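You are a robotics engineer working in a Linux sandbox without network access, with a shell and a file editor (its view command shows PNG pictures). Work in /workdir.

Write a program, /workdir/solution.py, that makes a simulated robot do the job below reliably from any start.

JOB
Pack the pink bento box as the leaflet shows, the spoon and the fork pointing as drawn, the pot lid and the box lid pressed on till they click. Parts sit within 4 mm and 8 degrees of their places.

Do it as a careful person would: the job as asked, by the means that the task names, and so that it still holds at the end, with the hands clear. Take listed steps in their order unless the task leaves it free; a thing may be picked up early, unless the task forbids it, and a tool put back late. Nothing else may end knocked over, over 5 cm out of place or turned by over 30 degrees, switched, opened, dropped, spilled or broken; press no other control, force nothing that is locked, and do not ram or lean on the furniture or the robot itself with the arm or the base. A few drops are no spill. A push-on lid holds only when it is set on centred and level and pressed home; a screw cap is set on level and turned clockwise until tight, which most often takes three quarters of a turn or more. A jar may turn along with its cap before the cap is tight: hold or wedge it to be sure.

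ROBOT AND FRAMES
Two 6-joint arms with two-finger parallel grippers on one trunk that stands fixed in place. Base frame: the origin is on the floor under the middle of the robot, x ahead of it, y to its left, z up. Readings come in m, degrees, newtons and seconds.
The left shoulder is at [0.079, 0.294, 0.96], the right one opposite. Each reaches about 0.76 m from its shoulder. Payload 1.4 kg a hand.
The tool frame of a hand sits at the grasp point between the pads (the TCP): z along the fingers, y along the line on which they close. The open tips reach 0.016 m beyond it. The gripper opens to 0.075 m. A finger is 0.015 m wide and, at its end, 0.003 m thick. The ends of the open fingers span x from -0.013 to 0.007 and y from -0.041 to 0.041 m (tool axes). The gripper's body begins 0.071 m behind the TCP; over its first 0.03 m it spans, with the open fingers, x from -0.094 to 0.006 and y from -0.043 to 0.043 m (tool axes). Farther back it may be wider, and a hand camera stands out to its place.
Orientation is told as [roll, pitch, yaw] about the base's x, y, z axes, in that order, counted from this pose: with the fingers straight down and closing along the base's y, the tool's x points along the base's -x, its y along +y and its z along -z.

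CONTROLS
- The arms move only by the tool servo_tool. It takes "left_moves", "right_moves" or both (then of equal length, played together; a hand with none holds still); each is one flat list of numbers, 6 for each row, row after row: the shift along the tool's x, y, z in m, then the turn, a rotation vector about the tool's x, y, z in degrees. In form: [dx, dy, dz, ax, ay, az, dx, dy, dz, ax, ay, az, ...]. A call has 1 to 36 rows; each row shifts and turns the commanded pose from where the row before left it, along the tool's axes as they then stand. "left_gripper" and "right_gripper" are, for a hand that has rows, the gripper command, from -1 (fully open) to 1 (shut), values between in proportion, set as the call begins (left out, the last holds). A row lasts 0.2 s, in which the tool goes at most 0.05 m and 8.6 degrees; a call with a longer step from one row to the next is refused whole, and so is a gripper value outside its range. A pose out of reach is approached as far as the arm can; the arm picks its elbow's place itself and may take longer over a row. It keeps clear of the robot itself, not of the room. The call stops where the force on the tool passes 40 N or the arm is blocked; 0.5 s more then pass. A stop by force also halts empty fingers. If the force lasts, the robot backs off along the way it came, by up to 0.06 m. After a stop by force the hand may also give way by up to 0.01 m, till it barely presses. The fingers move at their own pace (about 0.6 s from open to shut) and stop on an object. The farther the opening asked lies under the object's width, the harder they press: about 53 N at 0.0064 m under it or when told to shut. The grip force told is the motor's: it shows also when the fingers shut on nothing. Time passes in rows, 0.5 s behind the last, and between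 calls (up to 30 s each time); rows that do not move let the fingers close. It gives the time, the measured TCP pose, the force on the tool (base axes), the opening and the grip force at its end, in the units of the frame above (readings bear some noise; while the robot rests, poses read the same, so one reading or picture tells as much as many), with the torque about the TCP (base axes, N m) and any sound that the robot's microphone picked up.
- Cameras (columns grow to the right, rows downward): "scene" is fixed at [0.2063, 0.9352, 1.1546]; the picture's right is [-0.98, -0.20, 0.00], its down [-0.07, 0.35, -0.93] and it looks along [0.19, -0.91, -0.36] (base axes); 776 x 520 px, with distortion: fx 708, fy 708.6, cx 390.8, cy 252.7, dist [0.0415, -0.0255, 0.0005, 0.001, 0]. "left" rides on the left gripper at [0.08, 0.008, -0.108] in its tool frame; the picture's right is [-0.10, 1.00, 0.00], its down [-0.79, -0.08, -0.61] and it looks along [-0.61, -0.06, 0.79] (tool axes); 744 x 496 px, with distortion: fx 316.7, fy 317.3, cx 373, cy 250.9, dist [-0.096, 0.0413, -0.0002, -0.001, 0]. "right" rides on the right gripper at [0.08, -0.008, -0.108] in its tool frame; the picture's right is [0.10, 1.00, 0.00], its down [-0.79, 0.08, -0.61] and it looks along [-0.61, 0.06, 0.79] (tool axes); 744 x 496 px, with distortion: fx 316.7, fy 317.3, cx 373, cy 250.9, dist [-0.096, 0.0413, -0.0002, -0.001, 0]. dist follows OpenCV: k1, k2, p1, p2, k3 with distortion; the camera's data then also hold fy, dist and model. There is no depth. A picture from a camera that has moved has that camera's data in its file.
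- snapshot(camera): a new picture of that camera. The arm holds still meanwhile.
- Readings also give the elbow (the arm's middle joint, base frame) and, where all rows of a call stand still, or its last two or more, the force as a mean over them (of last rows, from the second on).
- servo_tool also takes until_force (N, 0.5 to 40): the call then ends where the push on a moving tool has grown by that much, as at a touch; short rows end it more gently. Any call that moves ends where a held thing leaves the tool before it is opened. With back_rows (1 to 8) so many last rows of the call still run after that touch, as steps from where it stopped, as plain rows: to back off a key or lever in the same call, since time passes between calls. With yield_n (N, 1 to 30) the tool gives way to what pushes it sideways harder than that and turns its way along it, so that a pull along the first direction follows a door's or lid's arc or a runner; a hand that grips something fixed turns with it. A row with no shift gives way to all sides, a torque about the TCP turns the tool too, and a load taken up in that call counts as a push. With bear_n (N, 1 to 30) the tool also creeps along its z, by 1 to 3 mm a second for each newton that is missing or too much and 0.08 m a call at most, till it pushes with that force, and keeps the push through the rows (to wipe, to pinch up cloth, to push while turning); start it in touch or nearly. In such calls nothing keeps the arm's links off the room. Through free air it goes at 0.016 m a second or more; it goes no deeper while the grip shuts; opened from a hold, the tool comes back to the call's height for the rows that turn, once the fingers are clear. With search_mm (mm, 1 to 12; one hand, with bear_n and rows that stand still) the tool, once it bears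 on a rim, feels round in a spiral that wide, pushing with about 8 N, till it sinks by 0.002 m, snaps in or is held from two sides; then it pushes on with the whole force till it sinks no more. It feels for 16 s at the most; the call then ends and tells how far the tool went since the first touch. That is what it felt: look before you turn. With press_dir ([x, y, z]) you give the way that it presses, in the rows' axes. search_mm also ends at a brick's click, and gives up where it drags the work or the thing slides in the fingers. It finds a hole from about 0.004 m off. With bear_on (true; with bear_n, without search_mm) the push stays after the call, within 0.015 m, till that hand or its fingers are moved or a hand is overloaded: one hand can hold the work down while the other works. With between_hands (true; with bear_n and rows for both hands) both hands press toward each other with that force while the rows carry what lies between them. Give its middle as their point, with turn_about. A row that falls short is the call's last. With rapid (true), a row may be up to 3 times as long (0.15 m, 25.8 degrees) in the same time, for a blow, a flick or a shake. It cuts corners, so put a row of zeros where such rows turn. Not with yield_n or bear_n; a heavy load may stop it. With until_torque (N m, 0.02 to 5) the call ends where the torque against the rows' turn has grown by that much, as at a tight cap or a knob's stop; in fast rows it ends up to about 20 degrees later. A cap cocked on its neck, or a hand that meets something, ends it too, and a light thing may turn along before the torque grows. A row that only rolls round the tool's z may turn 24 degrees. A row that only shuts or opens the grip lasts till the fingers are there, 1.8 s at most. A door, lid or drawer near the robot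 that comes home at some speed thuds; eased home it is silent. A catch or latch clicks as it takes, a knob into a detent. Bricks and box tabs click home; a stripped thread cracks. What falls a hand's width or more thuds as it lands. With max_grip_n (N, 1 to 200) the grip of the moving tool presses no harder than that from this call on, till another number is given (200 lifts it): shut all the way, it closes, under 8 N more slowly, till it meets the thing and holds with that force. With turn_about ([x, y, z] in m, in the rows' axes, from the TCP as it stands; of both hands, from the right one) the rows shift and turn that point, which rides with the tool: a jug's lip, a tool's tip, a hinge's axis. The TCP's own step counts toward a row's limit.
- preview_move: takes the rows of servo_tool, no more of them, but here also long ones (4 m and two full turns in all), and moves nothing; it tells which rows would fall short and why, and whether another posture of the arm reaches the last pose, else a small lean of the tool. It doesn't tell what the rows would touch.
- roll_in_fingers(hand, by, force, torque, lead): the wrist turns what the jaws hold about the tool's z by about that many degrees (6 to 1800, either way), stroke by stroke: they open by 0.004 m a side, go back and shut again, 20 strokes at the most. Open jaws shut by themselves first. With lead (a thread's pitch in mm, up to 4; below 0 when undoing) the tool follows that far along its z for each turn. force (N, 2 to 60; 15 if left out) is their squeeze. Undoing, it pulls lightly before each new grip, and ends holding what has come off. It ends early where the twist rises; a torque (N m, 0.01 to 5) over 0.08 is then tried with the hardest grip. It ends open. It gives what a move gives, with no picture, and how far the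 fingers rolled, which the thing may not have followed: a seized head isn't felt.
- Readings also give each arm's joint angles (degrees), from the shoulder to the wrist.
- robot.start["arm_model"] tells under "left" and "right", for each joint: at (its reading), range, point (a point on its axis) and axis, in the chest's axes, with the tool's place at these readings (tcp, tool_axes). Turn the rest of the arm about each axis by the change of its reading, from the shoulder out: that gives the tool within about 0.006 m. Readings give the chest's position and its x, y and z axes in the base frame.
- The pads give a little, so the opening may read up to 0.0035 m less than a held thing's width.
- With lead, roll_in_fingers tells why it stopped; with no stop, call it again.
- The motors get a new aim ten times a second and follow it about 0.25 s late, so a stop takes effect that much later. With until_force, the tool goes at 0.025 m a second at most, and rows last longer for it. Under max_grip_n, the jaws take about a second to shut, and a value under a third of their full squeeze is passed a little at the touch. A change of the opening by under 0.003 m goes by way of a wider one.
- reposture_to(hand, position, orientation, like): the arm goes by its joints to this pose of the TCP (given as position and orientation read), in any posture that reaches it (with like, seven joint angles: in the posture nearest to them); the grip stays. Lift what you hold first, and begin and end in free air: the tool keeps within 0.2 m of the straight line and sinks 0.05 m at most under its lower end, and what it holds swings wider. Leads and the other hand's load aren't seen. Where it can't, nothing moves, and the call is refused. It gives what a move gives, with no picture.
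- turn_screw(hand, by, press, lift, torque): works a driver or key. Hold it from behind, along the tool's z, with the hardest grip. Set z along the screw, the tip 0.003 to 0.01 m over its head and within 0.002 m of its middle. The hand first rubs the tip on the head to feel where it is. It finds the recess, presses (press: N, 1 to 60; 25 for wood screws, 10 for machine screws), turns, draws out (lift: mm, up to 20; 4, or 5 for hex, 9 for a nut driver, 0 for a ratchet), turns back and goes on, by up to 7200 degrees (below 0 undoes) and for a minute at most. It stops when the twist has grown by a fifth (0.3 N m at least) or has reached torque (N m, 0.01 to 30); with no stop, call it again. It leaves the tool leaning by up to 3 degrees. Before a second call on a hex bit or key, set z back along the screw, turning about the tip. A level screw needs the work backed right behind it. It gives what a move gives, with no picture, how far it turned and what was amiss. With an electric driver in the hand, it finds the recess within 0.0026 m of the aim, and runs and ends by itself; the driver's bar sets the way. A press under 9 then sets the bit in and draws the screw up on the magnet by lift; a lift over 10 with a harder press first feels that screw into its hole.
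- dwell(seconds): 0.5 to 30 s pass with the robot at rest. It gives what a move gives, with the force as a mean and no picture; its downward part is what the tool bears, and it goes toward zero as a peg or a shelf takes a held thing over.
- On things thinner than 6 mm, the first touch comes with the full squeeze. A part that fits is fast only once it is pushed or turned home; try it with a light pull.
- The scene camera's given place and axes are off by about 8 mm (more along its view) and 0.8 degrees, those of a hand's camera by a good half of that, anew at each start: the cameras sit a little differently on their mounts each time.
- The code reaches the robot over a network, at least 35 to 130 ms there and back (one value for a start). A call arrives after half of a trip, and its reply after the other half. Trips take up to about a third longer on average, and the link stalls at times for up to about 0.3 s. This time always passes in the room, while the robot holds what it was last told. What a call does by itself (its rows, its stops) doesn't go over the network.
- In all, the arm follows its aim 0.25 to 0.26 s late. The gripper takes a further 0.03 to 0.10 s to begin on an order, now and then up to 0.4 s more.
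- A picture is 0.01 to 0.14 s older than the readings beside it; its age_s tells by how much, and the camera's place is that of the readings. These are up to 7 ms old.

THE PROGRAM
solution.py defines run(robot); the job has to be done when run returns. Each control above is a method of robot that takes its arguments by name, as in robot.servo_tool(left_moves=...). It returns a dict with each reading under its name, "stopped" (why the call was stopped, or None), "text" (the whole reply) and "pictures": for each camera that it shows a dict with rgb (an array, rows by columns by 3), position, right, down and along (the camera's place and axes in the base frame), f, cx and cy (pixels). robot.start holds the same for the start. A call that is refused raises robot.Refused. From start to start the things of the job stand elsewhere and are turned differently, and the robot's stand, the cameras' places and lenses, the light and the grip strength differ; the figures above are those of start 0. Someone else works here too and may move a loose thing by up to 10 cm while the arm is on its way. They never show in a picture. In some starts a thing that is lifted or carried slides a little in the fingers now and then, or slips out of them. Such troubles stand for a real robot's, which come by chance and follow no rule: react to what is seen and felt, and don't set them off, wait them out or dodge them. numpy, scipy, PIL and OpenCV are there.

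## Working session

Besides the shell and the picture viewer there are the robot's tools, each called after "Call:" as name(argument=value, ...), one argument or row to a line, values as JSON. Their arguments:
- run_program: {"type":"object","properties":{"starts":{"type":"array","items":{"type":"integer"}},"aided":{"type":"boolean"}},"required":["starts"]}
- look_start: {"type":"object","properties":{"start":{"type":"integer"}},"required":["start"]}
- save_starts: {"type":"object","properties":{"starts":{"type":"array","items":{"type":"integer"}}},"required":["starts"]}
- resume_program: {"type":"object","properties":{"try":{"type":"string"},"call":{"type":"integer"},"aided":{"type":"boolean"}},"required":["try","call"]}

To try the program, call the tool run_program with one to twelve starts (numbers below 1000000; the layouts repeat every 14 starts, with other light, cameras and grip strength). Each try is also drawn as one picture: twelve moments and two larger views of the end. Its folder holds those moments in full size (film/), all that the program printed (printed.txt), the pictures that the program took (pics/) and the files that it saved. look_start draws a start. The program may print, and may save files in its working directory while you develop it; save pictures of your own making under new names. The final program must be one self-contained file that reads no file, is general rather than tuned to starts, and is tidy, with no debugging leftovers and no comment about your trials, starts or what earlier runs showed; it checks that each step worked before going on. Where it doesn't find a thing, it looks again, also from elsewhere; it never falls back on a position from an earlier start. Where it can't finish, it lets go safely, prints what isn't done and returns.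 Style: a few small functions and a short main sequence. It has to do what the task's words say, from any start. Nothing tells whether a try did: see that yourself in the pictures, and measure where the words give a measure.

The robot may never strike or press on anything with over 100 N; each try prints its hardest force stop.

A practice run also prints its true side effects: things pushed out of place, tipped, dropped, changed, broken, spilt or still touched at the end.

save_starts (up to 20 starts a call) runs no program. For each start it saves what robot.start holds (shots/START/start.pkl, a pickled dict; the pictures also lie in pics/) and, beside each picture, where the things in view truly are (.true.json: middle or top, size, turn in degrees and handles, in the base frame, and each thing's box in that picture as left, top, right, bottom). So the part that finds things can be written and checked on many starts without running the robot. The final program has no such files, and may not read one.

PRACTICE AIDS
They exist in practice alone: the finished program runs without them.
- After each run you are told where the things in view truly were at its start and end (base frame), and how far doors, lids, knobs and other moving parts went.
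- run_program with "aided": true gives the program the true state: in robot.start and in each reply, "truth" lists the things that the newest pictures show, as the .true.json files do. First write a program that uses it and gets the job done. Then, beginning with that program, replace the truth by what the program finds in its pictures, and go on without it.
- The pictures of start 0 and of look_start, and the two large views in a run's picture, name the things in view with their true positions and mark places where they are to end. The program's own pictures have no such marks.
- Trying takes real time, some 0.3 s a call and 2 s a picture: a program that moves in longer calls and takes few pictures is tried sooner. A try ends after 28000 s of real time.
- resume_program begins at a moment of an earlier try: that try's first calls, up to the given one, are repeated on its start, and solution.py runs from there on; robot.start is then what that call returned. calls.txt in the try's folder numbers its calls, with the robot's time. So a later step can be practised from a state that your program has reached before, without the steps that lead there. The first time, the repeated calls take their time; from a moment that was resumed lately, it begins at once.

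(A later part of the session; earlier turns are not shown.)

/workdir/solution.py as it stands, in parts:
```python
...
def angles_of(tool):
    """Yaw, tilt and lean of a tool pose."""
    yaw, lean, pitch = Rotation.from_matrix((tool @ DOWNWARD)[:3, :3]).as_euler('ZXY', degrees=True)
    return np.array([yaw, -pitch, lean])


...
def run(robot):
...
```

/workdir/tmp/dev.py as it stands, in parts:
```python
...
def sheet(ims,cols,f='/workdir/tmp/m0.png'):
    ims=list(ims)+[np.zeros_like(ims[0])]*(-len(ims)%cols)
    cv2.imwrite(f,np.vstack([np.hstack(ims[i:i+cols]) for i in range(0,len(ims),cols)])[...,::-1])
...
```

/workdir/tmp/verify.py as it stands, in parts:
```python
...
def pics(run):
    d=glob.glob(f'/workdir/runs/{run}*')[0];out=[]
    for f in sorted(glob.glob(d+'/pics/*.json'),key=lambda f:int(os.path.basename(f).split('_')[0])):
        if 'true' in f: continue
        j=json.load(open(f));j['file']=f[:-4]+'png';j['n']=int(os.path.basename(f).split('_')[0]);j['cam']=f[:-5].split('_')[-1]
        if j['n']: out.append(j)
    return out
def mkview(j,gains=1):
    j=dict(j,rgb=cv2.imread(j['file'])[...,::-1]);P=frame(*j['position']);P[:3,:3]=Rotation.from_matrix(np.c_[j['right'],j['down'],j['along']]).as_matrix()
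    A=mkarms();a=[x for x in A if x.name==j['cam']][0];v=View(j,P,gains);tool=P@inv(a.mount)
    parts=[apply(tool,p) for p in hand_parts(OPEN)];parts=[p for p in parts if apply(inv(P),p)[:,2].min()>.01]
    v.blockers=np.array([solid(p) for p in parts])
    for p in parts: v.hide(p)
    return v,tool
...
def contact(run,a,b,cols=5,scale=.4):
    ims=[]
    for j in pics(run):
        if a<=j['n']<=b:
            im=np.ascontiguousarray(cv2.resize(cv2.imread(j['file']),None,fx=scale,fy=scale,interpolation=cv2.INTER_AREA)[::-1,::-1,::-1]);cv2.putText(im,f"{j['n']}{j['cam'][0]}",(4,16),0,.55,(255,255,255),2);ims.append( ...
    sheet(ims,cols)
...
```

View /workdir/tmp/m0.png

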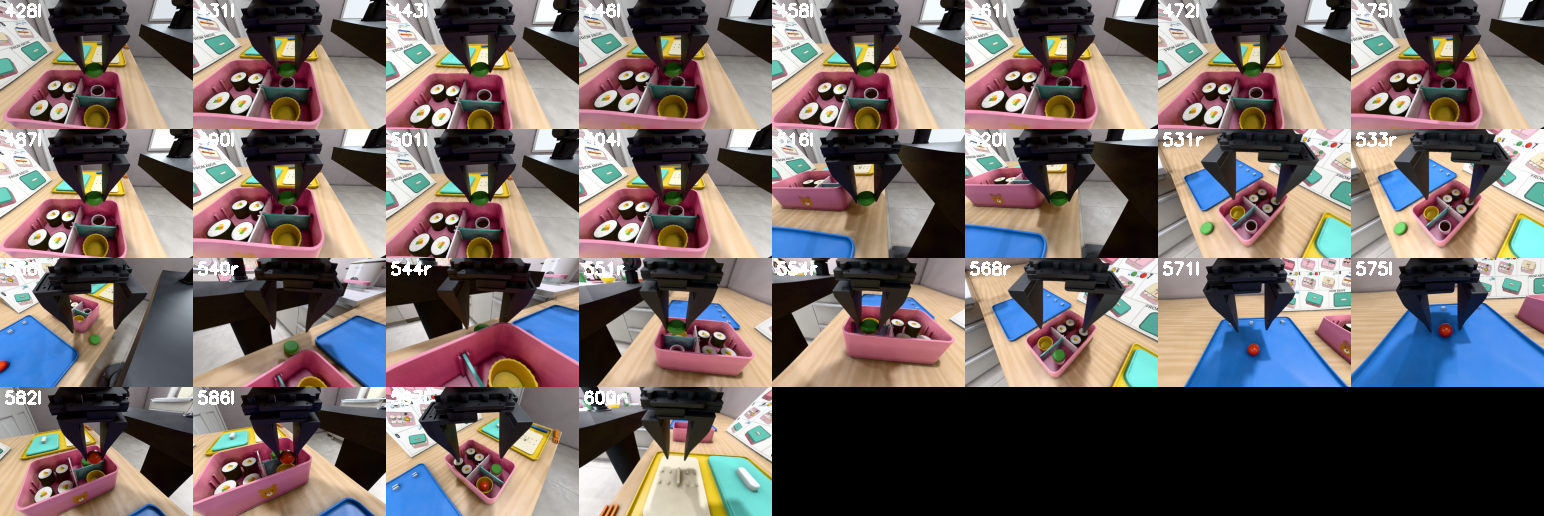

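```bash
cd /workdir/tmp; export OMP_NUM_THREADS=1 OPENBLAS_NUM_THREADS=1; python - <<'E'
from verify import *
ims=[]
def add(run,ns):
    for j in pics(run):
        if j['n'] in ns:
            im=cv2.imread(j['file'])[::-1,::-1,::-1][170:420,247:497];im=np.ascontiguousarray(cv2.resize(im,None,fx=1.5,fy=1.5,interpolation=cv2.INTER_CUBIC))
            v,tool=mkview(j);cv2.putText(im,f"{run[-2:]} {j['n']}{j['cam'][0]} {np.round(angles_of(tool))}",(4,16),0,.55,(255,255,255),2);ims.append(im)
add('033_start78',[417,421,428,431,446,461,475,490,504,520,551,554])
sheet(ims,4)
E
grep -n "^HOLDS" -A22 ../solution.py;  grep -n "^def ways" -A60 ../solution.py
```

```text
858:HOLDS = {
859-    'box': Hold(40, 0, 0, [spot for side in (1, -1) for spot in (Spot(15, 56.5 * side, 44, 3), Spot(86.5 * side, 15, 44, 3, 90))]),
860-    'long divider': Hold(40, 50, 7, [Spot(-27, 0, 22, 3)], let_go=22, stop=5),
861-    'short divider': Hold(40, 10, 7, [Spot(0, 0, 22, 3)], let_go=14, stop=40),
862-    'roll': Hold(10, 0, 0, [Spot(0, 0, 17, 34), Spot(0, 0, 17, 35, lean=8), Spot(0, 0, 17, 35, lean=-8)]),
863-    'pot': Hold(15, 0, 0, [Spot(0, 0, 9, 32), Spot(0, 0, 14, 32, cost=3)]),
864-    'cup': Hold(10, 0, 0, [Spot(0, 0, 11, 43.5)], let_go=9),
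865-    'pot lid': Hold(20, 0, 0, [Spot(0, 0, 4, 33.5)]),
866-    'tomato': Hold(8, 0, 0, [Spot(0, 0, 7.5, 27)], let_go=3),
867-    'deck': Hold(40, 0, 7, [Spot(0, 0, 5, 6)]),
868-    'fork': Hold(25, 30, 7, HANDLE + [Spot(-33, 0, 2, 22, cost=4)]),
869-    'spoon': Hold(25, 30, 7, HANDLE + [Spot(-43, 0, 2, 26, cost=4)]),
870-    'lid': Hold(40, 10, 7, [Spot(0, 0, 14.5, 16)]),
871-}
872-# A way to hold a thing that is at a given pose: the tool goes to pose @ turn @ grasp
873-Way = namedtuple('Way', 'cost arm grasp width turn opening')
874-Move = namedtuple('Move', 'cost pick place')
875-
876-
877-def cost_of(option):
878-    return option.cost
879-
880-
918:def ways(scene, thing, pose, purpose, budget=np.inf):
919-    """For each arm and grasp, the best way to 'pick' the thing from the pose, or to 'stop' or 'place' it there."""
920-    solids, picking, result = scene.solids(pose[:3, 3], 0.2, thing), purpose == 'pick', []
921-    choices = list(product(scene.arms, grasps(thing.name)))
922-    for (arm, (grasp, spot, pivot, tilt)), limit in zip(choices, np.broadcast_to(budget, len(choices))):
923-        best = Way(np.inf, arm, grasp, spot.width * MM, None, None)
924-        cost = spot.cost * picking + ((tilt - 18) / 25) ** 2 + abs(spot.lean) / 16
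925-        if purpose == 'place':
926-            cost += np.inf if spot.cost else (max(tilt - 30, 0) / 7) ** 2
927-        for extra, turn, wider in turns(thing.name, picking):
928-            if cost + extra + 0.05 >= min(best.cost, limit):
929-                break
930-            turn, opening = pivot @ turn @ inv(pivot) if picking else turn, min(best.width + wider, OPEN)
931-            tool = pose @ turn @ grasp
932-            total = cost + extra + strain(arm, tool, hand_points(opening, best.width), solids, 0.2 if picking else 1)
933-            if picking and total < best.cost:
934-                total += 3 * sum(norm(step_of(inv(tool) @ tried) / np.repeat([0.02, 0.25], 3)) < 1 for tried in thing.tried)
935-                if thing.kind.period and abs(yaw_of(turn)) > 5:
936-                    total += 6 * (gap(solids, apply(pose @ turn @ inv(thing.pose), thing.corners())).min() < 2 * MM)
937-            best = min(best, best._replace(cost=total, turn=turn, opening=opening), key=cost_of)
938-        result.append(best)
939-    return result
940-
941-
942-def best_move(picks, places):
943-    return min((Move(pick.cost + place.cost, pick, place) for pick, place in zip(picks, places)), key=cost_of)
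944-
945-
946-def free_pose(scene, thing, yaws, wanted, ignored=()):
947-    """An upright pose on the table or on a tray, with room about it, near the wanted place and the first yaw."""
948-    step = 5 * MM
949-    grid = np.stack(np.meshgrid(np.arange(0.18, 0.7, step), np.arange(-0.55, 0.55, step), [TABLE + 9 * MM]), -1)[:, :, 0]
950-    table = ConvexHull(np.vstack([other.corners()[:, :2] for other in scene.things if other.name != 'leaflet'])).equations
951-    room = gap(scene.solids(MIDDLE, 1, thing, *ignored), grid.reshape(-1, 3)).reshape(grid.shape[:2])
952-    room = np.minimum(room, 0.02 - (grid[..., :2] @ table[:, :2].T + table[:, 2]).max(2)).astype('f4')
953-    costs = []
954-    for yaw in yaws:
955-        shape = np.zeros((51, 51), 'u1')
956-        cells = apply(frame(yaw=yaw), ring(*thing.kind.size[:2], thing.kind.corner, 0))[:, :2] / step + 25
957-        cv2.fillConvexPoly(shape, np.rint(cells).astype('i4'), 1)
958-        least = cv2.erode(room, shape, borderValue=0)
959-        costs.append(norm(grid[..., :2] - wanted, axis=2) + abs(yaw - yaws[0]) * MM - 3 * np.minimum(least, 0.035) + (least < 6 * MM))
960-    turn, row, column = np.unravel_index(np.argmin(costs), np.shape(costs))
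961-    return scene.standing(frame(*grid[row, column], yaw=yaws[turn]))
962-
963-
964-def plan(scene, thing, goal, purpose):
965-    """The move to the goal, or to a stop on the way where the thing can be taken anew; and that stop."""
966-    picks, places = ways(scene, thing, thing.pose, 'pick'), ways(scene, thing, goal, purpose)
967-    pick_costs, place_costs = np.minimum([[way.cost for way in picks], [way.cost for way in places]], 999)
968-    best, stop = best_move(picks, places), None
969-    total, stop_cost = best.cost, HOLDS[thing.name].stop
970-    for y, yaw in product((0.15, -0.15, 0), range(0, thing.kind.period or 1, 45)):
971-        if total > pick_costs.min() + place_costs.min() + stop_cost + 0.7:
972-            pose = free_pose(scene, thing, [yaw], (0.41, y))
973-            first = best_move(picks, ways(scene, thing, pose, 'stop', total - stop_cost - place_costs.min() - pick_costs))
974-            if first.cost < np.inf:
975-                second = best_move(ways(scene, thing, pose, 'pick', total - stop_cost - first.cost - place_costs), places)
976-                if first.cost + stop_cost + second.cost < total:
977-                    best, stop, total = first, pose, first.cost + stop_cost + second.cost
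978-    return best, stop
```

View /workdir/tmp/m0.png

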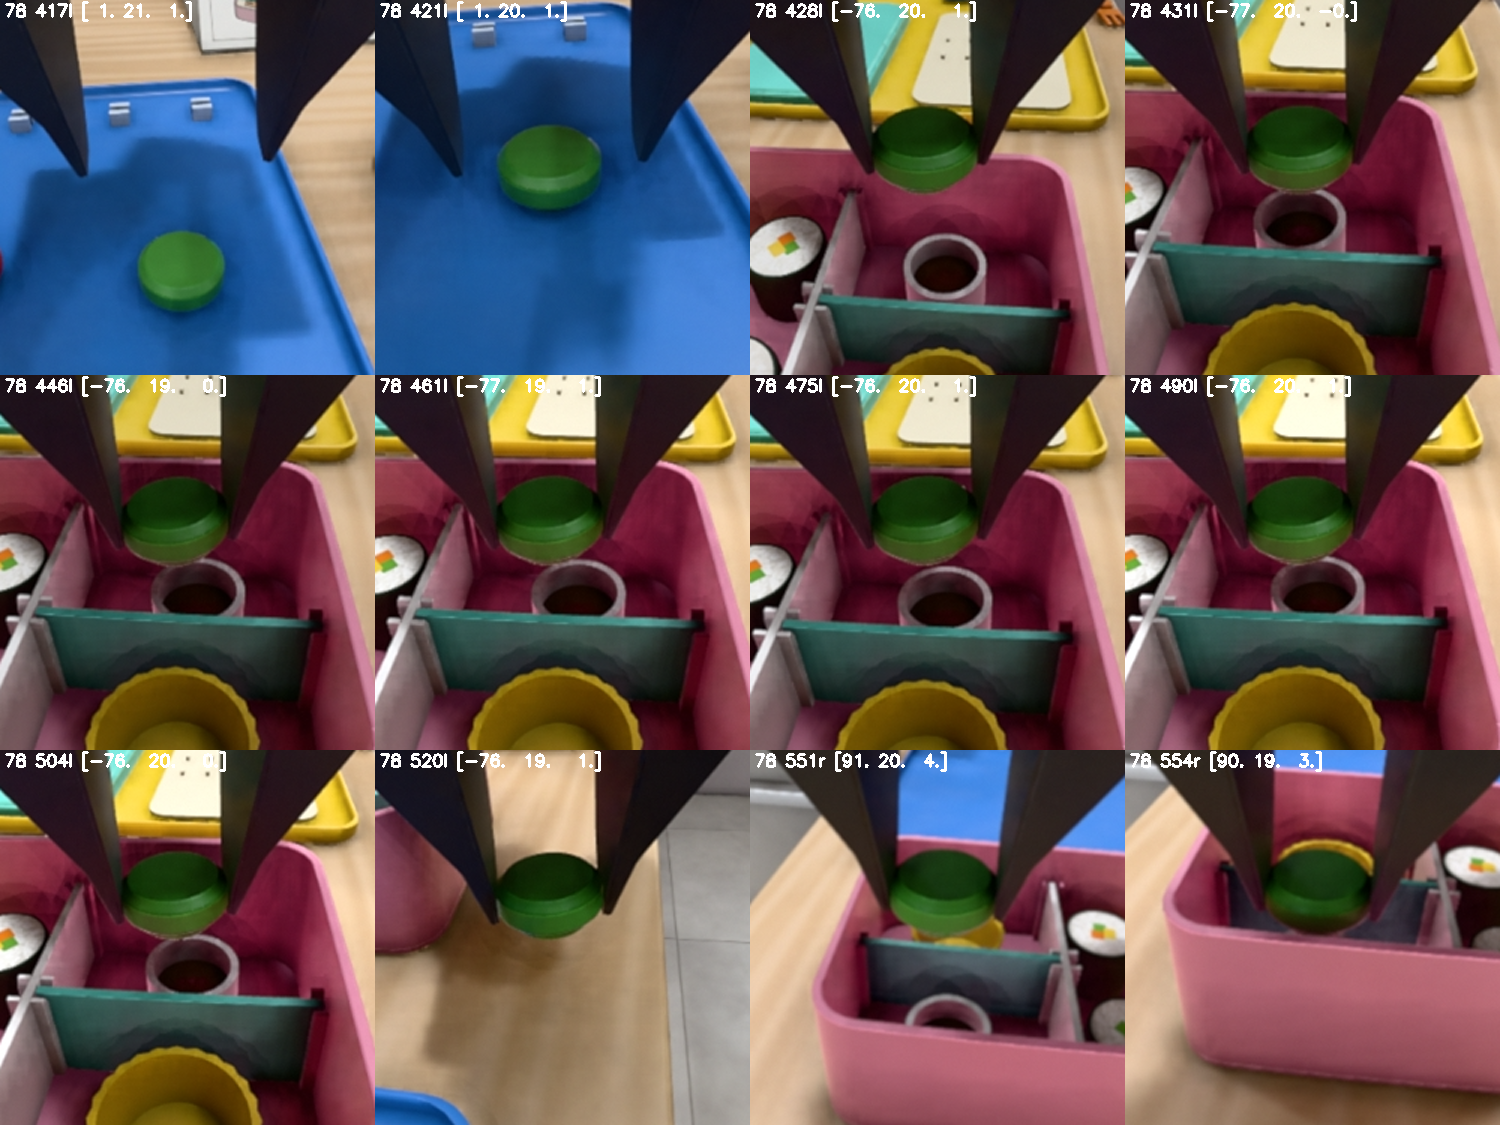

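```bash
cd /workdir/tmp; export OMP_NUM_THREADS=1 OPENBLAS_NUM_THREADS=1; python - <<'E'
from verify import *
contact('032_start75',385,560,8,.26)
E
sed -n 985,1019p ../solution.py
```

```text
def refit(scene, view, thing, covariance, guess=None, reach=12):
    guess = thing.pose if guess is None else guess
    others = [scene.solids(guess[:3, 3], 0.15, thing)]
    return max((fit(view, thing.kind.edges, guess, covariance, span, others) for span in (reach, 6)), key=lambda f: f.score)


def like(pose, earlier, period):
    """Of the poses in which a thing looks the same, the one turned least from the earlier one."""
    turn = wrap(yaw_of(earlier) - yaw_of(pose))
    return pose @ frame(yaw=period * round(turn / period) if period else turn)


def spot(scene, view, thing, sure=0.4):
    """Finds a loose thing where it was last seen, or round about; tells whether it did."""
    loosely = prior = doubt(6, 2, 0.5, 4)
    reach, enough = (24, 0.15) if thing.kind.size[1] > 100 else (12, 0.25)
    if 'divider' in thing.name and abs(unit((inv(thing.pose) @ view.pose)[:3, 3])[1]) < 0.25:
        prior = loosely * np.diag([1e-4, 1, 1e-3, 1, 1e-2, 1])  # seen edge-on, it only shows how it lies across
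    best = refit(scene, view, thing, prior, reach=reach)
    if best.score < 0.6 or best.seen < enough:
        for leaflet in scene.named('leaflet'):
            view.hide(leaflet.corners())
        guesses = (guess for guess in candidates(view, thing.kind, thing.pose[:3, 3], 0.14) if scene.vacant(guess, thing))
        for found in [refit(scene, view, thing, loosely, guess) for guess in islice(guesses, 3)]:
            if (found.seen > 0.4 and abs(found.pose - thing.pose)[2, 3] < 6 * MM
                    and found.score > max(best.score * (best.seen > enough) + 0.1, 0.6)):
                best = found
    if best.score > sure and best.seen > enough:
        thing.pose = like(best.pose, thing.pose, thing.kind.period)
        return True
    return False


def track(scene, view, box):
```

View /workdir/tmp/m0.png

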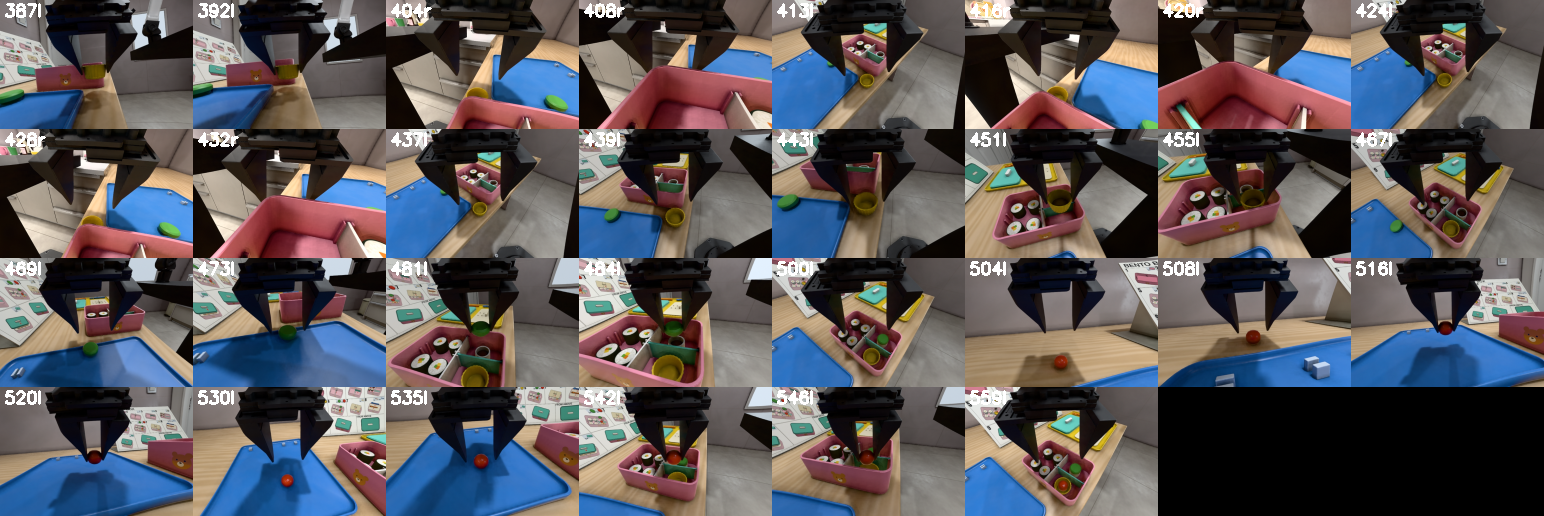

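```bash
cd /workdir/tmp; export OMP_NUM_THREADS=1 OPENBLAS_NUM_THREADS=1; python - <<'E'
from verify import *
contact('032_start75',335,395,6,.33)
E
sed -n 848,857p ../solution.py; sed -n 880,917p ../solution.py; grep -n "^def blocked" -A16 ../solution.py;  grep -n "^def gap" -A10 ../solution.py; grep -n "^def hand_points" -A16 ../solution.py; grep -n "    def solids" -A12 ../solution.py; grep -n "^class Thing" -A45 ../solution.py
```

```text
# ---------------------------------------------------------------- planning

HOVER = 0.06
# Where the fingertips go in a thing's frame and how wide it is there (mm), their heading and lean, and what that costs
Spot = namedtuple('Spot', 'x y z width heading lean cost', defaults=(0, 0, 0))
# The grip in N, by how many degrees the closing fingers may twist and tip the thing, by how many mm they let go,
# and what it costs to set it down on the way
Hold = namedtuple('Hold', 'force twist tip spots let_go stop', defaults=(6, 3.5))
HANDLE = [Spot(0, 0, 2.5, 14), Spot(38, 0, 2.5, 14, cost=3)]

@cache
def grasps(name):
    """Tool poses in the thing's frame, each with its spot, the frame of that spot, and its tilt."""
    period, result = KINDS[name].period, []
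    for spot, back, tilt in product(HOLDS[name].spots, (0, 180) if period else (0,), [*range(0, 51, 5), 53, 56, 58]):
        height = spot.z + 4 * np.cos(np.radians(tilt)) + 6.8 * np.sin(np.radians(tilt))
        pivot = frame(yaw=back * (period == 180)) @ frame(spot.x * MM, spot.y * MM, height * MM, yaw=back * (period == 360))
        result.append((pivot @ pointing(0, 0, 0, spot.heading, tilt, spot.lean) @ frame(z=-0.012), spot, pivot, tilt))
    return result


@cache
def turns(name, picking):
    """The turns of a thing that do no harm, each with its cost and how much wider the hand opens, the cheapest first."""
    hold, period = HOLDS[name], KINDS[name].period
    if picking and period:
        options = [(4 * (yaw / (hold.twist + 1)) ** 2 + abs(yaw) / 10 + abs(roll) / 4, frame(roll=roll, yaw=yaw), abs(yaw) * 0.6)
                   for yaw, roll in product(range(-hold.twist, hold.twist + 1, 10), {0, hold.tip, -hold.tip})]
    else:
        options = [(0, frame(yaw=yaw), 0) for yaw in range(0, 360, 360 if name == 'box' else period or 10)]
    margins = [(0, 22, 0), (0.8, 14, 0), (2.5, 8, 0)] if picking else [(0, hold.let_go, 0)]
    margins += [(7, 8, 2.8), (7, 8, -2.8)] * (picking and period == 360)
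    return sorted(((cost + extra, turn @ frame(y=aside * MM), (wider + margin) * MM)
                   for (cost, turn, wider), (extra, margin, aside) in product(options, margins)), key=lambda item: item[0])


def strain(arm, tool, points, solids, care):
    """How awkward a tool pose is: near the joints' limits, near other things, or unsteady with a straight arm."""
    slack, bend, *_ = arm.posture(tool)
    if slack < 2 or arm.posture(raised(tool, HOVER)).slack < 0:
        return np.inf
    hand = apply(tool, points)
    room = min(gap(solids, hand).min(), hand[points[:, 2] < -0.04, 2].min() - TABLE) / MM
    return ((max(20 - slack, 0) / 9) ** 2 + 2 / slack + care * (max(80 - bend, 0) / 25) ** 2
            + (max(8 - room, 0) / 4) ** 2 + 3 * max(-room, 0) + 15 * (room < -0.7))


117:def blocked(solids, eye, points):
118-    """Whether a solid stands between the eye and each point."""
119-    start = solids @ np.r_[eye, 1]
120-    end = np.tensordot(np.c_[points + 4 * MM * unit(eye - points), np.ones(len(points))], solids, (1, 2))
121-    through = start / (start - end + 1e-12)
122-    enter = np.where(start > 0, np.where(end > 0, 9, through), 0).max(2)
123-    leave = np.where((start <= 0) & (end > 0), through, 1).min(2)
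124-    return (enter < leave).any(1)
125-
126-
127-# ---------------------------------------------------------------- the arms' build
128-
129-SHOULDER_AHEAD, UPPER_ARM, FOREARM, WRIST_LINK = 0.02, 0.264, 0.2523, 0.0742
130-WRIST_IN_TOOL = np.array([-0.044, 0.0, -0.1665])
131-# of the turn outward, the upper arm's rise, the elbow's bend, and the wrist's three joints
132-JOINT_RANGES = np.array([[-68, 120], [-26, 175], [16, 158], [-72, 99.5], [-85, 85], [-113, 113]])
133-STAND_FRONT, STAND_TOP = 0.17, 0.88  # the robot keeps its hands off its stand
111:def gap(solids, points):
112-    """About how far each point lies outside the nearest of the solids."""
113-    planes, ends = solids.swapaxes(0, 1).astype('f4'), np.vstack([points.T, np.ones(len(points))]).astype('f4')
114-    return reduce(np.maximum, (plane @ ends for plane in planes)).min(0)
115-
116-
117-def blocked(solids, eye, points):
118-    """Whether a solid stands between the eye and each point."""
119-    start = solids @ np.r_[eye, 1]
120-    end = np.tensordot(np.c_[points + 4 * MM * unit(eye - points), np.ones(len(points))], solids, (1, 2))
121-    through = start / (start - end + 1e-12)
176:def hand_points(opening, shut):
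177-    """Points along the edges of a hand's parts, and where its fingertips pass as they shut that far."""
178-    ends = [(0, 4), (1, 5), (2, 6), (3, 7), (0, 2), (1, 3), (4, 6), (5, 7)]
179-    edges = [np.linspace(part[a], part[b], 14 if i < 4 and a % 2 and a + 4 == b else 5)
180-             for i, part in enumerate(hand_parts(opening)) for a, b in ends]
181-    edges += [np.linspace(part[a], part[a + 1], 12) for part in hand_parts(opening)[-3:] for a in (2, 4, 6)]
182-    return np.vstack(edges + [np.linspace(tip[a], tip[a + 4], 5) for width in np.arange(shut + 3 * MM, opening, 4 * MM)
183-                              for tip in hand_parts(width)[:2] for a in (0, 2)])
184-
185-
186-# ---------------------------------------------------------------- the things
187-
188-ANY = (-999, 999)
189-COLOURS = {  # ranges of hue (degrees), saturation and value
190-    'pink': ((-45, 12), (0.14, 9), (0.15, 9)),
191-    'teal': ((60, 196), (0.15, 9), (0.12, 9)),
192-    'blue': ((170, 250), (0.18, 9), (0.08, 9)),
288:    def solids(self):
289-        return np.array(SOLIDS[self.name]) @ inv(self.pose)
290-
291-    def corners(self):
292-        if self.name == 'leaflet':
293-            return apply(self.pose @ SHEET, ring(430, 300, 0, 0))
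294-        return apply(self.pose, np.vstack([edge.corners for edge in self.kind.edges]))
295-
296-
297-# ---------------------------------------------------------------- vision
298-
299-Fit = namedtuple('Fit', 'pose score seen covariance')
300-
--
698:    def solids(self, near, within, *but):
699-        """The solids of the things about a point."""
700-        return np.concatenate([FAR_AWAY] + [
701-            thing.solids() for thing in self.things if thing not in but and thing.box not in but and
702-            (thing.name == 'leaflet' or norm(thing.pose[:2, 3] - near[:2]) < within + thing.kind.size[0] * 0.8 * MM)])
703-
704-    def vacant(self, pose, *but):
705-        trays = self.named('blue tray') + self.named('yellow tray')
706-        return gap(self.solids(pose[:3, 3], 0.1, *trays, *but), pose[None, :3, 3] + 3 * MM * UP)[0] > 4 * MM
707-
708-    def standing(self, pose):
709-        """The pose set upright on the table or on a tray."""
710-        on_tray = any((abs((inv(tray.pose) @ pose)[:2, 3]) < [0.13, 0.15]).all()
269:class Thing:
270-    """A thing and its pose. What rests in the box moves with the box."""
271-
272-    def __init__(self, name, pose):
273-        self.name, self.kind, self.box, self.place = name, KINDS[name], None, pose
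274-        self.tried = []  # the tool poses at which a hand has reached for it
275-        self.shifts = 0
276-
277-    @property
278-    def pose(self):
279-        return self.box.pose @ self.place if self.box else self.place
280-
281-    @pose.setter
282-    def pose(self, pose):
283-        self.place = inv(self.box.pose) @ pose if self.box else pose
284-
285-    def rest_in(self, box):
286-        self.box, self.pose = box, self.pose
287-
288-    def solids(self):
289-        return np.array(SOLIDS[self.name]) @ inv(self.pose)
290-
291-    def corners(self):
292-        if self.name == 'leaflet':
293-            return apply(self.pose @ SHEET, ring(430, 300, 0, 0))
294-        return apply(self.pose, np.vstack([edge.corners for edge in self.kind.edges]))
295-
296-
297-# ---------------------------------------------------------------- vision
298-
299-Fit = namedtuple('Fit', 'pose score seen covariance')
300-
301-
302-def doubt(across, height, slanting, turning):
303-    """The covariance of a pose that may be off by so many mm and degrees."""
304-    return np.diag(np.r_[np.array([across, across, height]) * MM, np.radians([slanting, slanting, turning])] ** 2)
305-
306-
307-def tint(rgb, colour):
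308-    """How well each pixel has the named colour, from 0 to 1."""
309-    hsv = cv2.cvtColor(np.clip(rgb / 255, 0, 1).astype('f4'), cv2.COLOR_RGB2HSV)
310-    values = (hsv[..., 0] + 60) % 360 - 60, hsv[..., 1], hsv[..., 2]
311-    result = 1
312-    for value, (low, high), soft in zip(values, COLOURS[colour], (4, 0.08, 0.06)):
313-        result = result * np.clip(np.minimum(value - low, high - value) / soft + 0.5, 0, 1)
314-    return result
```

View /workdir/tmp/m0.png

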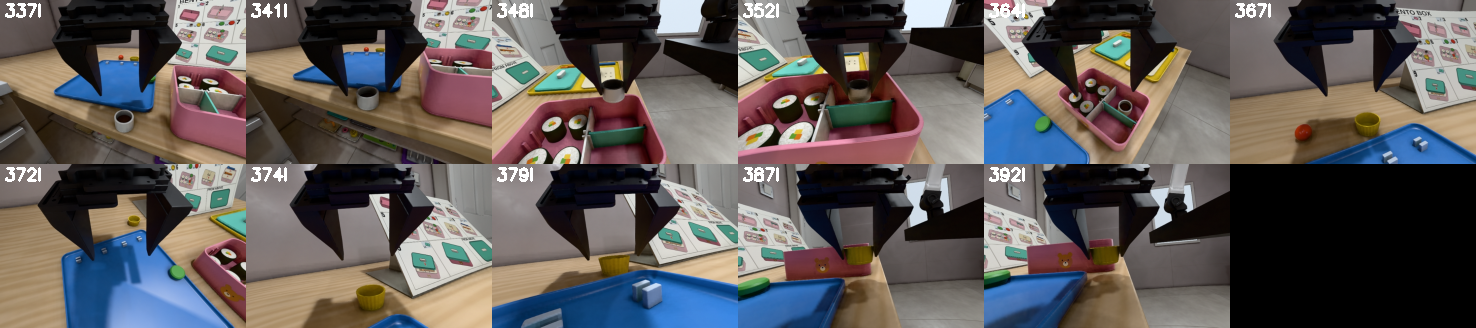

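```bash
cd /workdir; sed -n 485,697p solution.py
```

```text
class Trouble(Exception):
    """A step did not work."""


class Blocked(Trouble):
    """A thing that is still held did not get to its place."""


class Arm:
    """One arm with its camera. Poses are true ones, unless they are called read."""

    def __init__(self, robot, name, state):
        self.robot, self.name, self.state = robot, name, state
        self.side = 1 if name == 'left' else -1
        self.base = np.array([0.06, 0.3 * self.side, 0.96])
        along, right = unit(np.array([[-0.609, -0.06 * self.side, 0.791], [-0.0977 * self.side, 0.9952, 0]]))
        self.mount = frame(0.08, 0.008 * self.side, -0.108)
        self.mount[:3, :3] = Rotation.from_matrix(np.c_[right, cross(along, right), along]).as_matrix()
        self.errors = np.r_[np.zeros(9), SAG]  # of the joints' readings, a shift, and the sag
        self.trail = np.zeros(6)  # how far the joints are behind their commands
        self.gains = np.ones(3)
        self.other = None

    def reading(self, what):
        return self.state[f'{self.name}_{what}']

    @property
    def read_pose(self):
        return frame(*self.reading('position'), *self.reading('orientation')) @ DOWNWARD

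    @property
    def pose(self):
        return self.corrected(self.read_pose)

    @property
    def opening(self):
        return self.reading('gripper_width')

    def leverage(self, read):
        """How each of the errors shifts and turns the tool."""
        *_, points, axes = posture(self.base, read)
        joints = np.r_[cross(axes, read[:3, 3] - points).T, axes.T]
        return np.c_[joints, np.eye(6, 3), joints[:, 1] * (norm((points[3] - points[1])[:2]) - 0.25)]

    def corrected(self, read, change=None):
        change = self.leverage(read) @ self.errors if change is None else change
        pose = motion(change) @ read
        pose[:3, 3] = read[:3, 3] + change[:3]
        return pose

    def aim(self, pose):
        """What the readings tell when the tool is truly at the pose."""
        read = pose
        for _ in range(3):
            read = self.corrected(pose, -self.leverage(read) @ self.errors)
        return read

    def posture(self, pose):
        return posture(self.base, self.corrected(pose, -self.leverage(pose) @ self.errors))

    def drawn_in(self, pose):
        """The pose, moved toward the shoulder till the arm reaches it with ease."""
        inward = frame(*unit((self.base - pose[:3, 3]) * [1, 1, 0]) * 0.005)
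        for steps in range(50):
            nearer = np.linalg.matrix_power(inward, steps) @ pose
            if self.posture(nearer).slack > 5:
                return nearer
        return pose

    def send(self, rows, opening=None, **options):
        if opening is not None:
            options[f'{self.name}_gripper'] = float(np.clip(1 - 2 * opening / OPEN, -1, 1))
        for first in range(0, len(rows), 36):
            moves = np.ravel(rows[first:first + 36]).tolist()
            try:
                self.state.update(self.robot.servo_tool(**{f'{self.name}_moves': moves}, **options))
            except self.robot.Refused as refusal:
                raise Trouble(f'a move was refused ({refusal})') from refusal
            if self.state['stopped']:
                return False
        return True

    def come_to_rest(self):
        for _ in range(5):
            before = self.read_pose
            if not self.send([STILL]) or norm((self.read_pose - before)[:3, 3]) < 1.5 * MM:
                return

    def joint_step(self, start, end):
        change = np.r_[(end - start)[:3, 3], step_of(end @ inv(start))[3:]]
        return np.linalg.lstsq(self.leverage(start)[:, :6], change, 1e-3)[0]

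    def command(self, read):
        """What to command for the joints to come to rest at a pose."""
        return self.corrected(read, self.leverage(read)[:, :6] @ self.trail)

    def follow(self, *poses, stride=0.045, touching=False, push=0, **options):
        """Moves in straight lines, allowing for the joints' friction; tells whether nothing stopped it.

        Where it may be touching something, a miss is not taken for a drift. It ends pushing down by so many N.
        """
        reached = self.read_pose
        commands = [self.command(reached)]
        for goal in map(self.aim, poses):
            load = -push * self.leverage(goal)[2, :6] / STIFFNESS
            self.trail = FRICTION * np.clip((self.joint_step(reached, goal) + load) / (0.3 * FRICTION), -1, 1)
            commands += [self.command(reached)] * (len(poses) == 1)
            self.trail += load
            commands.append(self.command(goal))
            reached = goal
        rows = []
        for start, end in zip(commands, commands[1:]):
            step = step_of(inv(start) @ end)
            unbending = abs(np.log((posture(self.base, start).bend + 5) / (posture(self.base, end).bend + 5)))
            count = int(max(norm(step[:3]) / stride, np.degrees(norm(step[3:])) / 8, unbending / 0.08)) + 1
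            rows += [np.r_[step[:3] @ motion(step * i / count)[:3, :3], np.degrees(step[3:])] / count for i in range(count)]
        done = self.send(rows, **options)
        if done and abs(self.joint_step(self.read_pose, reached)[:3]).max() > 0.025 and not (touching or push):
            self.come_to_rest()
        miss = self.joint_step(self.read_pose, reached)
        self.trail = done * (self.trail + (miss if touching or push else 0.4 * np.clip(miss, -FRICTION, FRICTION)))
        return done

    def descend(self, pose, touching):
        """Tells whether the hand got down to the pose. It tries twice, for friction alone may hold it up."""
        for _ in range(2):
            done = self.follow(pose, touching=touching)
            if not done or (self.pose - pose)[2, 3] < 6 * MM:
                return done
        return False

    def polar(self, pose):
        x, y, _ = pose[:3, 3] - self.base
        return np.r_[np.hypot(x, y), np.arctan2(y, x), pose[2, 3], angles_of(pose)]

    def travel(self, *goals, **options):
        """Goes up, round the shoulder above all things, and down through the goals."""
        start, end = self.polar(self.pose), self.polar(goals[0])
        above = [np.r_[p[:2], max(p[2], TRAVEL_HEIGHT), p[3:]] for p in (start, end)]
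        if abs(start[1] - end[1]) > 0.15:
            above[1:1] = [np.r_[min(p[0], 0.5), p[1:]] for p in above]
        way = [p for a, b in zip(above, above[1:])
               for p in np.linspace(a, b, int((abs(b - a) / [0.04, 0.08, 0.04, 7, 7, 7]).max()) + 2)[:-1]]
        way = [pointing(self.base[0] + r * np.cos(a), self.base[1] + r * np.sin(a), *rest) for r, a, *rest in way + above[-1:]]
        return self.follow(*map(self.drawn_in, way), *goals, **options)

    def park(self):
        rest = pointing(0.25, 0.33 * self.side, 1.0, 0, 10)
        if norm(step_of(inv(rest) @ self.pose)) > 0.05:
            self.travel(rest, opening=OPEN)

    def shoot(self):
        picture = self.robot.snapshot(camera=self.name)['pictures'][self.name]
        return Shot(self, picture, {arm: (arm.read_pose, arm.opening) for arm in (self, self.other)})

    def view(self, shot=None):
        """A new picture, or the given one, with both hands marked as being in the way."""
        shot = shot or self.shoot()
        tools = {arm: arm.corrected(read) for arm, (read, _) in shot.hands.items()}
        view = View(shot.picture, tools[self] @ self.mount, self.gains)
        parts = [apply(tools[arm], part) for arm, (_, opening) in shot.hands.items() for part in hand_parts(opening)]
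        parts = [part for part in parts if apply(inv(view.pose), part)[:, 2].min() > 0.01]
        view.blockers = np.array([solid(part) for part in parts])
        for part in parts:
            view.hide(part)
        return view


# ---------------------------------------------------------------- the scene

SEARCH_ORDER = ['leaflet', 'blue tray', 'yellow tray', 'box', 'lid', 'deck', 'roll', 'tomato', 'cup', 'short divider',
                'pot lid', 'fork', 'spoon', 'pot', 'long divider']
FAR_AWAY = block(1, 1, 0, 0, 1)[None]


def bear_side(view, box, others):
    """Evidence that the bear, which is yellower than the box, is on the wall toward -y."""
    evidence = 0
    for turn in (0, 180):
        wall = box.pose @ frame(yaw=turn) @ frame(y=-0.058, z=0.028)
        eye = (inv(wall) @ view.pose)[:3, 3]
        spots = apply(wall, [(x + dx, 0, dz) for x in (0, -0.03, 0.03) for dx, dz in product((-0.004, 0, 0.004), repeat=2)])
        if -eye[1] > 0.15 * norm(eye) and view.sees(spots, [others]).all():
            red, green, blue = view.read(view.rgb, view.project(spots)).reshape(3, 9, 3).mean(1).T
            hue = 60 * (green - blue) / np.maximum(red - np.minimum(green, blue), 1)
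            evidence += (-1 if turn else 1) * -eye[1] / norm(eye) ** 2 * np.clip(hue[0] - hue[1:].mean() - 6, -6, 6)
    return evidence


class Scene:
    """The arms, and the things as they were last seen."""

    def __init__(self, robot):
        state = dict(robot.start)
        self.arms = left, right = [Arm(robot, name, state) for name in ('left', 'right')]
        left.other, right.other = right, left
        self.things = []
        self.packed = {}  # each thing's place in the box

    def named(self, name):
        return [thing for thing in self.things if thing.name == name]

    @property
    def box(self):
        return self.named('box')[0]

    @property
    def busy(self):
        """The arm that worked last, for the other one is parked higher."""
        return min(self.arms, key=lambda arm: arm.pose[2, 3])
```

```bash
cd /workdir; sed -n 232,268p solution.py; sed -n 708,800p solution.py; cat tmp/ed.py; cat tmp/x5.py; cat tmp/build.py
```

```text
        prism('black', 34, 34, 17, 0, 28, bevel=0.5), Edge('border', 'white', disc(31, 28))]),
    'pot': Kind((32, 32, 21), 16, 0, ['white', 'black'], [
        prism('pale', 31.6, 31.6, 15.8, 0, 21, bevel=0.6), Edge('inner', 'pale', disc(26, 21)), Edge('inner', 'any', disc(31.2, 20.8))]),
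    'cup': Kind((44, 44, 22), 22, 0, ['lemon'], [
        body('lemon', disc(35, 0), disc(43, 22)), Edge('inner', 'lemon', disc(39, 22))]),
    'pot lid': Kind((34, 34, 16), 17, 0, ['green'], [
        body('green', disc(23, 0), disc(33, 6), disc(33, 13.5), disc(29, 15.5))]),
    'tomato': Kind((27, 27, 24), 13.5, 0, ['red'], [
        body('red', *[disc(27 * np.cos(a), 12 + 12.45 * np.sin(a)) for a in np.radians(np.arange(-75, 76, 15))])]),
    'deck': Kind((168, 108, 17), 14, 180, ['cream'], [body('cream', ring(168, 108, 14, 3))]),
    'fork': Kind((122, 22, 12), 7, 360, ['orange'], [
        prism('orange', 84.6, 13.5, 6.7, 0, 11.8, x=19.5, bevel=1.5), prism('orange', 33.5, 21, 0, 3, 8, x=-42.1)]),
    'spoon': Kind((123, 26, 12), 7, 360, ['blue'], [
        prism('blue', 86, 14, 7, 0, 11.6, x=18.3, bevel=1.5), body('blue', disc(25.5, 7.5) * [1.45, 1, 1] - [43 * MM, 0, 0])]),
    'lid': Kind((185, 125, 27), 22, 180, ['teal'], [
        body('teal', ring(184, 124, 22, 0), ring(184, 124, 22, 8.5), ring(176, 116, 18, 12.5)),
        body('white', ring(52, 16, 8, 12.5), ring(52, 16, 8, 25.3), ring(49, 13, 6.5, 26.8))]),
    'blue tray': Kind((260, 300, 14), 17, 180, ['blue'], [prism('blue', 260, 300, 17, 0, 13, bevel=1.5)]),
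    'yellow tray': Kind((260, 300, 12), 17, 180, ['yellow'], [prism('yellow', 260, 300, 17, 0, 11.5, bevel=1.5)]),
    'leaflet': Kind((101, 32, 72), 0, 360, ['teal'], [body('teal', apply(SHEET, ring(101, 69.5, 12, 0, 125.5, -102)))]),
}
SOLIDS = {name: [block(*kind.size[:2], kind.corner, 0, kind.size[2])] for name, kind in KINDS.items()} | {
    'box': walls(176, 116, 18, 3, 58),
    'long divider': [block(109, 3, 0, 0, 36), block(8, 11, 0, 0, 36)],
    'cup': walls(44, 44, 22, 2, 22),
    'deck': [block(168, 108, 14, 0, 3), block(44, 6, 0, 0, 17),
             *[block(4, 3, 0, 0, 9, x, y) for x, y in product((-16, 16), (-39.5, -20.5, 20.5, 39.5))]],
    'fork': [block(86, 14, 7, 0, 12, x=18.3), block(37, 22, 0, 0, 8, x=-42.5)],
    'spoon': [block(86, 14, 7, 0, 12, x=18.3), block(37, 26, 12, 0, 8, x=-43)],
    'lid': [block(184, 124, 22, 0, 12.5), block(52, 16, 8, 0, 27)],
    'blue tray': walls(260, 300, 17, 5, 13) + [block(12, 12, 0, 0, 14, x * side, 115 * side)
                                               for x, side in product((-86, -16, 45, 94), (1, -1))],
    'yellow tray': walls(260, 300, 17, 5, 12),
    'leaflet': [block(420, 297, 0, -120, 0) @ inv(SHEET)],
}


    def standing(self, pose):
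        """The pose set upright on the table or on a tray."""
        on_tray = any((abs((inv(tray.pose) @ pose)[:2, 3]) < [0.13, 0.15]).all()
                      for tray in self.named('blue tray') + self.named('yellow tray'))
        return frame(*pose[:2, 3], TABLE + 4 * MM * on_tray, yaw=yaw_of(pose))

    def let_rest(self, thing):
        """Takes the thing to stand upright on whatever lies under it."""
        inside = thing is not self.box and (abs((inv(self.box.pose) @ thing.pose)[:2, 3]) < [0.085, 0.055]).all()
        thing.rest_in(self.box if inside else None)
        if inside:
            thing.place = frame(*thing.place[:2, 3], (43.5 if self.named('deck')[0] in self.packed else 4) * MM,
                                yaw=yaw_of(thing.place))
        else:
            thing.pose = self.standing(thing.pose)

    def tour(self, poses):
        shots = []
        for arm in self.arms:
            arm.other.park()
            for x, y, z, yaw, tilt in poses:
                arm.travel(pointing(x, y * arm.side, z, yaw * arm.side, tilt), opening=OPEN)
                shots.append(arm.shoot())
            arm.park()
        return shots

    def missing(self, name):
        return (4 if name == 'roll' else 1) - len(self.named(name))

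    def gather(self, views, name):
        """Adds the things of a kind that are still missing and that the pictures agree on."""
        missing = self.missing(name)
        found = [(quality(f) ** 4 / norm(f.pose[:3, 3] - view.pose[:3, 3]) ** 2, f) for view in views if missing
                 for f in sightings(view, name, doubt(10, 3, 0.7, 6), most=missing + 2) if quality(f) > 0.5]

        def support(pose):
            return [(weight, f.pose) for weight, f in found if norm(f.pose[:2, 3] - pose[:2, 3]) < 0.018
                    and abs(wrap(yaw_of(f.pose) - yaw_of(pose), KINDS[name].period or 1)) < 20]

        for _, best in sorted(found, key=lambda item: -item[0] - sum(weight for weight, _ in support(item[1].pose))):
            if missing and quality(best) > 0.6 and ('tray' in name or self.vacant(best.pose)):
                weights, poses = zip(*support(best.pose))
                pose = frame(*np.average(poses, 0, weights)[:3, 3], yaw=yaw_of(best.pose))
                self.things.append(Thing(name, self.standing(pose)))
                missing -= 1

    def take_stock(self, shots):
        views = [shot.arm.view(shot) for shot in shots]
        for name in SEARCH_ORDER:
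            self.gather(views, name)
            for thing, view in product(self.named(name), views):
                if name in ('leaflet', 'box', 'lid', 'deck', 'roll'):
                    view.hide(thing.corners())
        return views

    def orient_box(self, views):
        box = self.box
        if sum(bear_side(view, box, self.solids(box.pose[:3, 3], 0.2, box)) for view in views) < 0:
            box.pose = box.pose @ frame(yaw=180)


# ---------------------------------------------------------------- calibration

# Where the left hand looks from (x, y, z, yaw, tilt); the right hand mirrors it
SURVEY = [(0.27, 0.36, 1.02, 10, 0), (0.45, 0.36, 1.03, 8, 20), (0.43, 0.17, 1.03, -25, 20),
          (0.53, 0.22, 0.91, -70, 20), (0.46, 0.08, 0.9, -55, 10), (0.39, 0.25, 1.0, -75, 10), (0.28, 0.15, 1.02, -35, 3)]
SECOND_SURVEY = [(0.33, 0.48, 0.95, 15, 10), (0.52, 0.48, 0.93, -10, 20), (0.54, 0.3, 0.92, 10, 20), (0.36, 0.25, 0.93, 0, 5),
                 (0.53, 0.12, 0.92, -10, 20), (0.26, 0.1, 0.93, -20, 0)]
FINGER_OUTLINE = np.array([(7.25, 21.2, -45), (6.95, 7.44, -11.2), (6.8, 2.76, 16), (6.8, 0, 16), (-5.4, 0, 16),
                           (-31.1, 0.9, -14)]) * MM + [0, OPEN / 2, 0]
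LANDMARKS = ['box', 'deck', 'lid', 'blue tray', 'yellow tray']
MIDDLE = np.array([0.5, 0.0, TABLE + 2 * MM])


def calibrate_camera(arm, shots):
    """Finds how the camera sits from the outlines of the open fingers, and its colour cast from the table."""
    picture = dict(shots[0].picture, rgb=np.mean([shot.picture['rgb'] for shot in shots], 0))
    edges = [Edge('border', 'dark', apply(inv(arm.mount), (FINGER_OUTLINE * [1, side, 1])[::side])) for side in (1, -1)]
    view = View(picture, np.eye(4), 150 / np.median(picture['rgb'].max(2)))
    fits = [fit(view, edges, frame(x, y), doubt(5, 5, 0.3, 0.3)) for x, y in product((-0.006, 0, 0.006), repeat=2)]
    arm.mount = arm.mount @ inv(max(fits, key=lambda f: f.score).pose)
    view = arm.view(shots[0])
    table = np.array(list(product(np.arange(0.33, 0.7, 0.005), np.arange(-0.3, 0.55, 0.005) * arm.side, [TABLE])))
    colours = view.read(view.rgb, view.project(table[view.sees(table)]))
    colours = colours[tint(colours[None], 'wood')[0] > 0.5]
    gains = WOOD / np.median(colours / colours[:, :1], 0)
    arm.gains = gains / gains.max()


def quality(found):
    return found.score * min(found.seen / 0.8, 1)


def sub(f,a,b,count=1):
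    f='/workdir/tmp/'+(f if '/' in f or not f[1:3].count('_') else 'src/'+f)
    s=open(f).read();assert a in s,(f,a);assert count!=1 or s.count(a)==1,('many',f,a);open(f,'w').write(s.replace(a,b))
def between(f,a,b,new):
    f='/workdir/tmp/'+(f if '/' in f or not f[1:3].count('_') else 'src/'+f)
    s=open(f).read();i=s.index(a);j=s.index(b,i+1) if b else len(s);open(f,'w').write(s[:i]+new+s[j:])
LAST=14
import sys,glob
src=''.join(open(f).read() for f in sorted(glob.glob('/workdir/tmp/src/[a-h]*_*.py')))
if len(sys.argv)>1:
    src+='\n\n'+open('/workdir/tmp/harness.py').read()+''.join(open('/workdir/tmp/'+f).read() for f in sys.argv[1:])
compile(src,'solution.py','exec');open('/workdir/solution.py','w').write(src);print(len(src.splitlines()),'lines')
```

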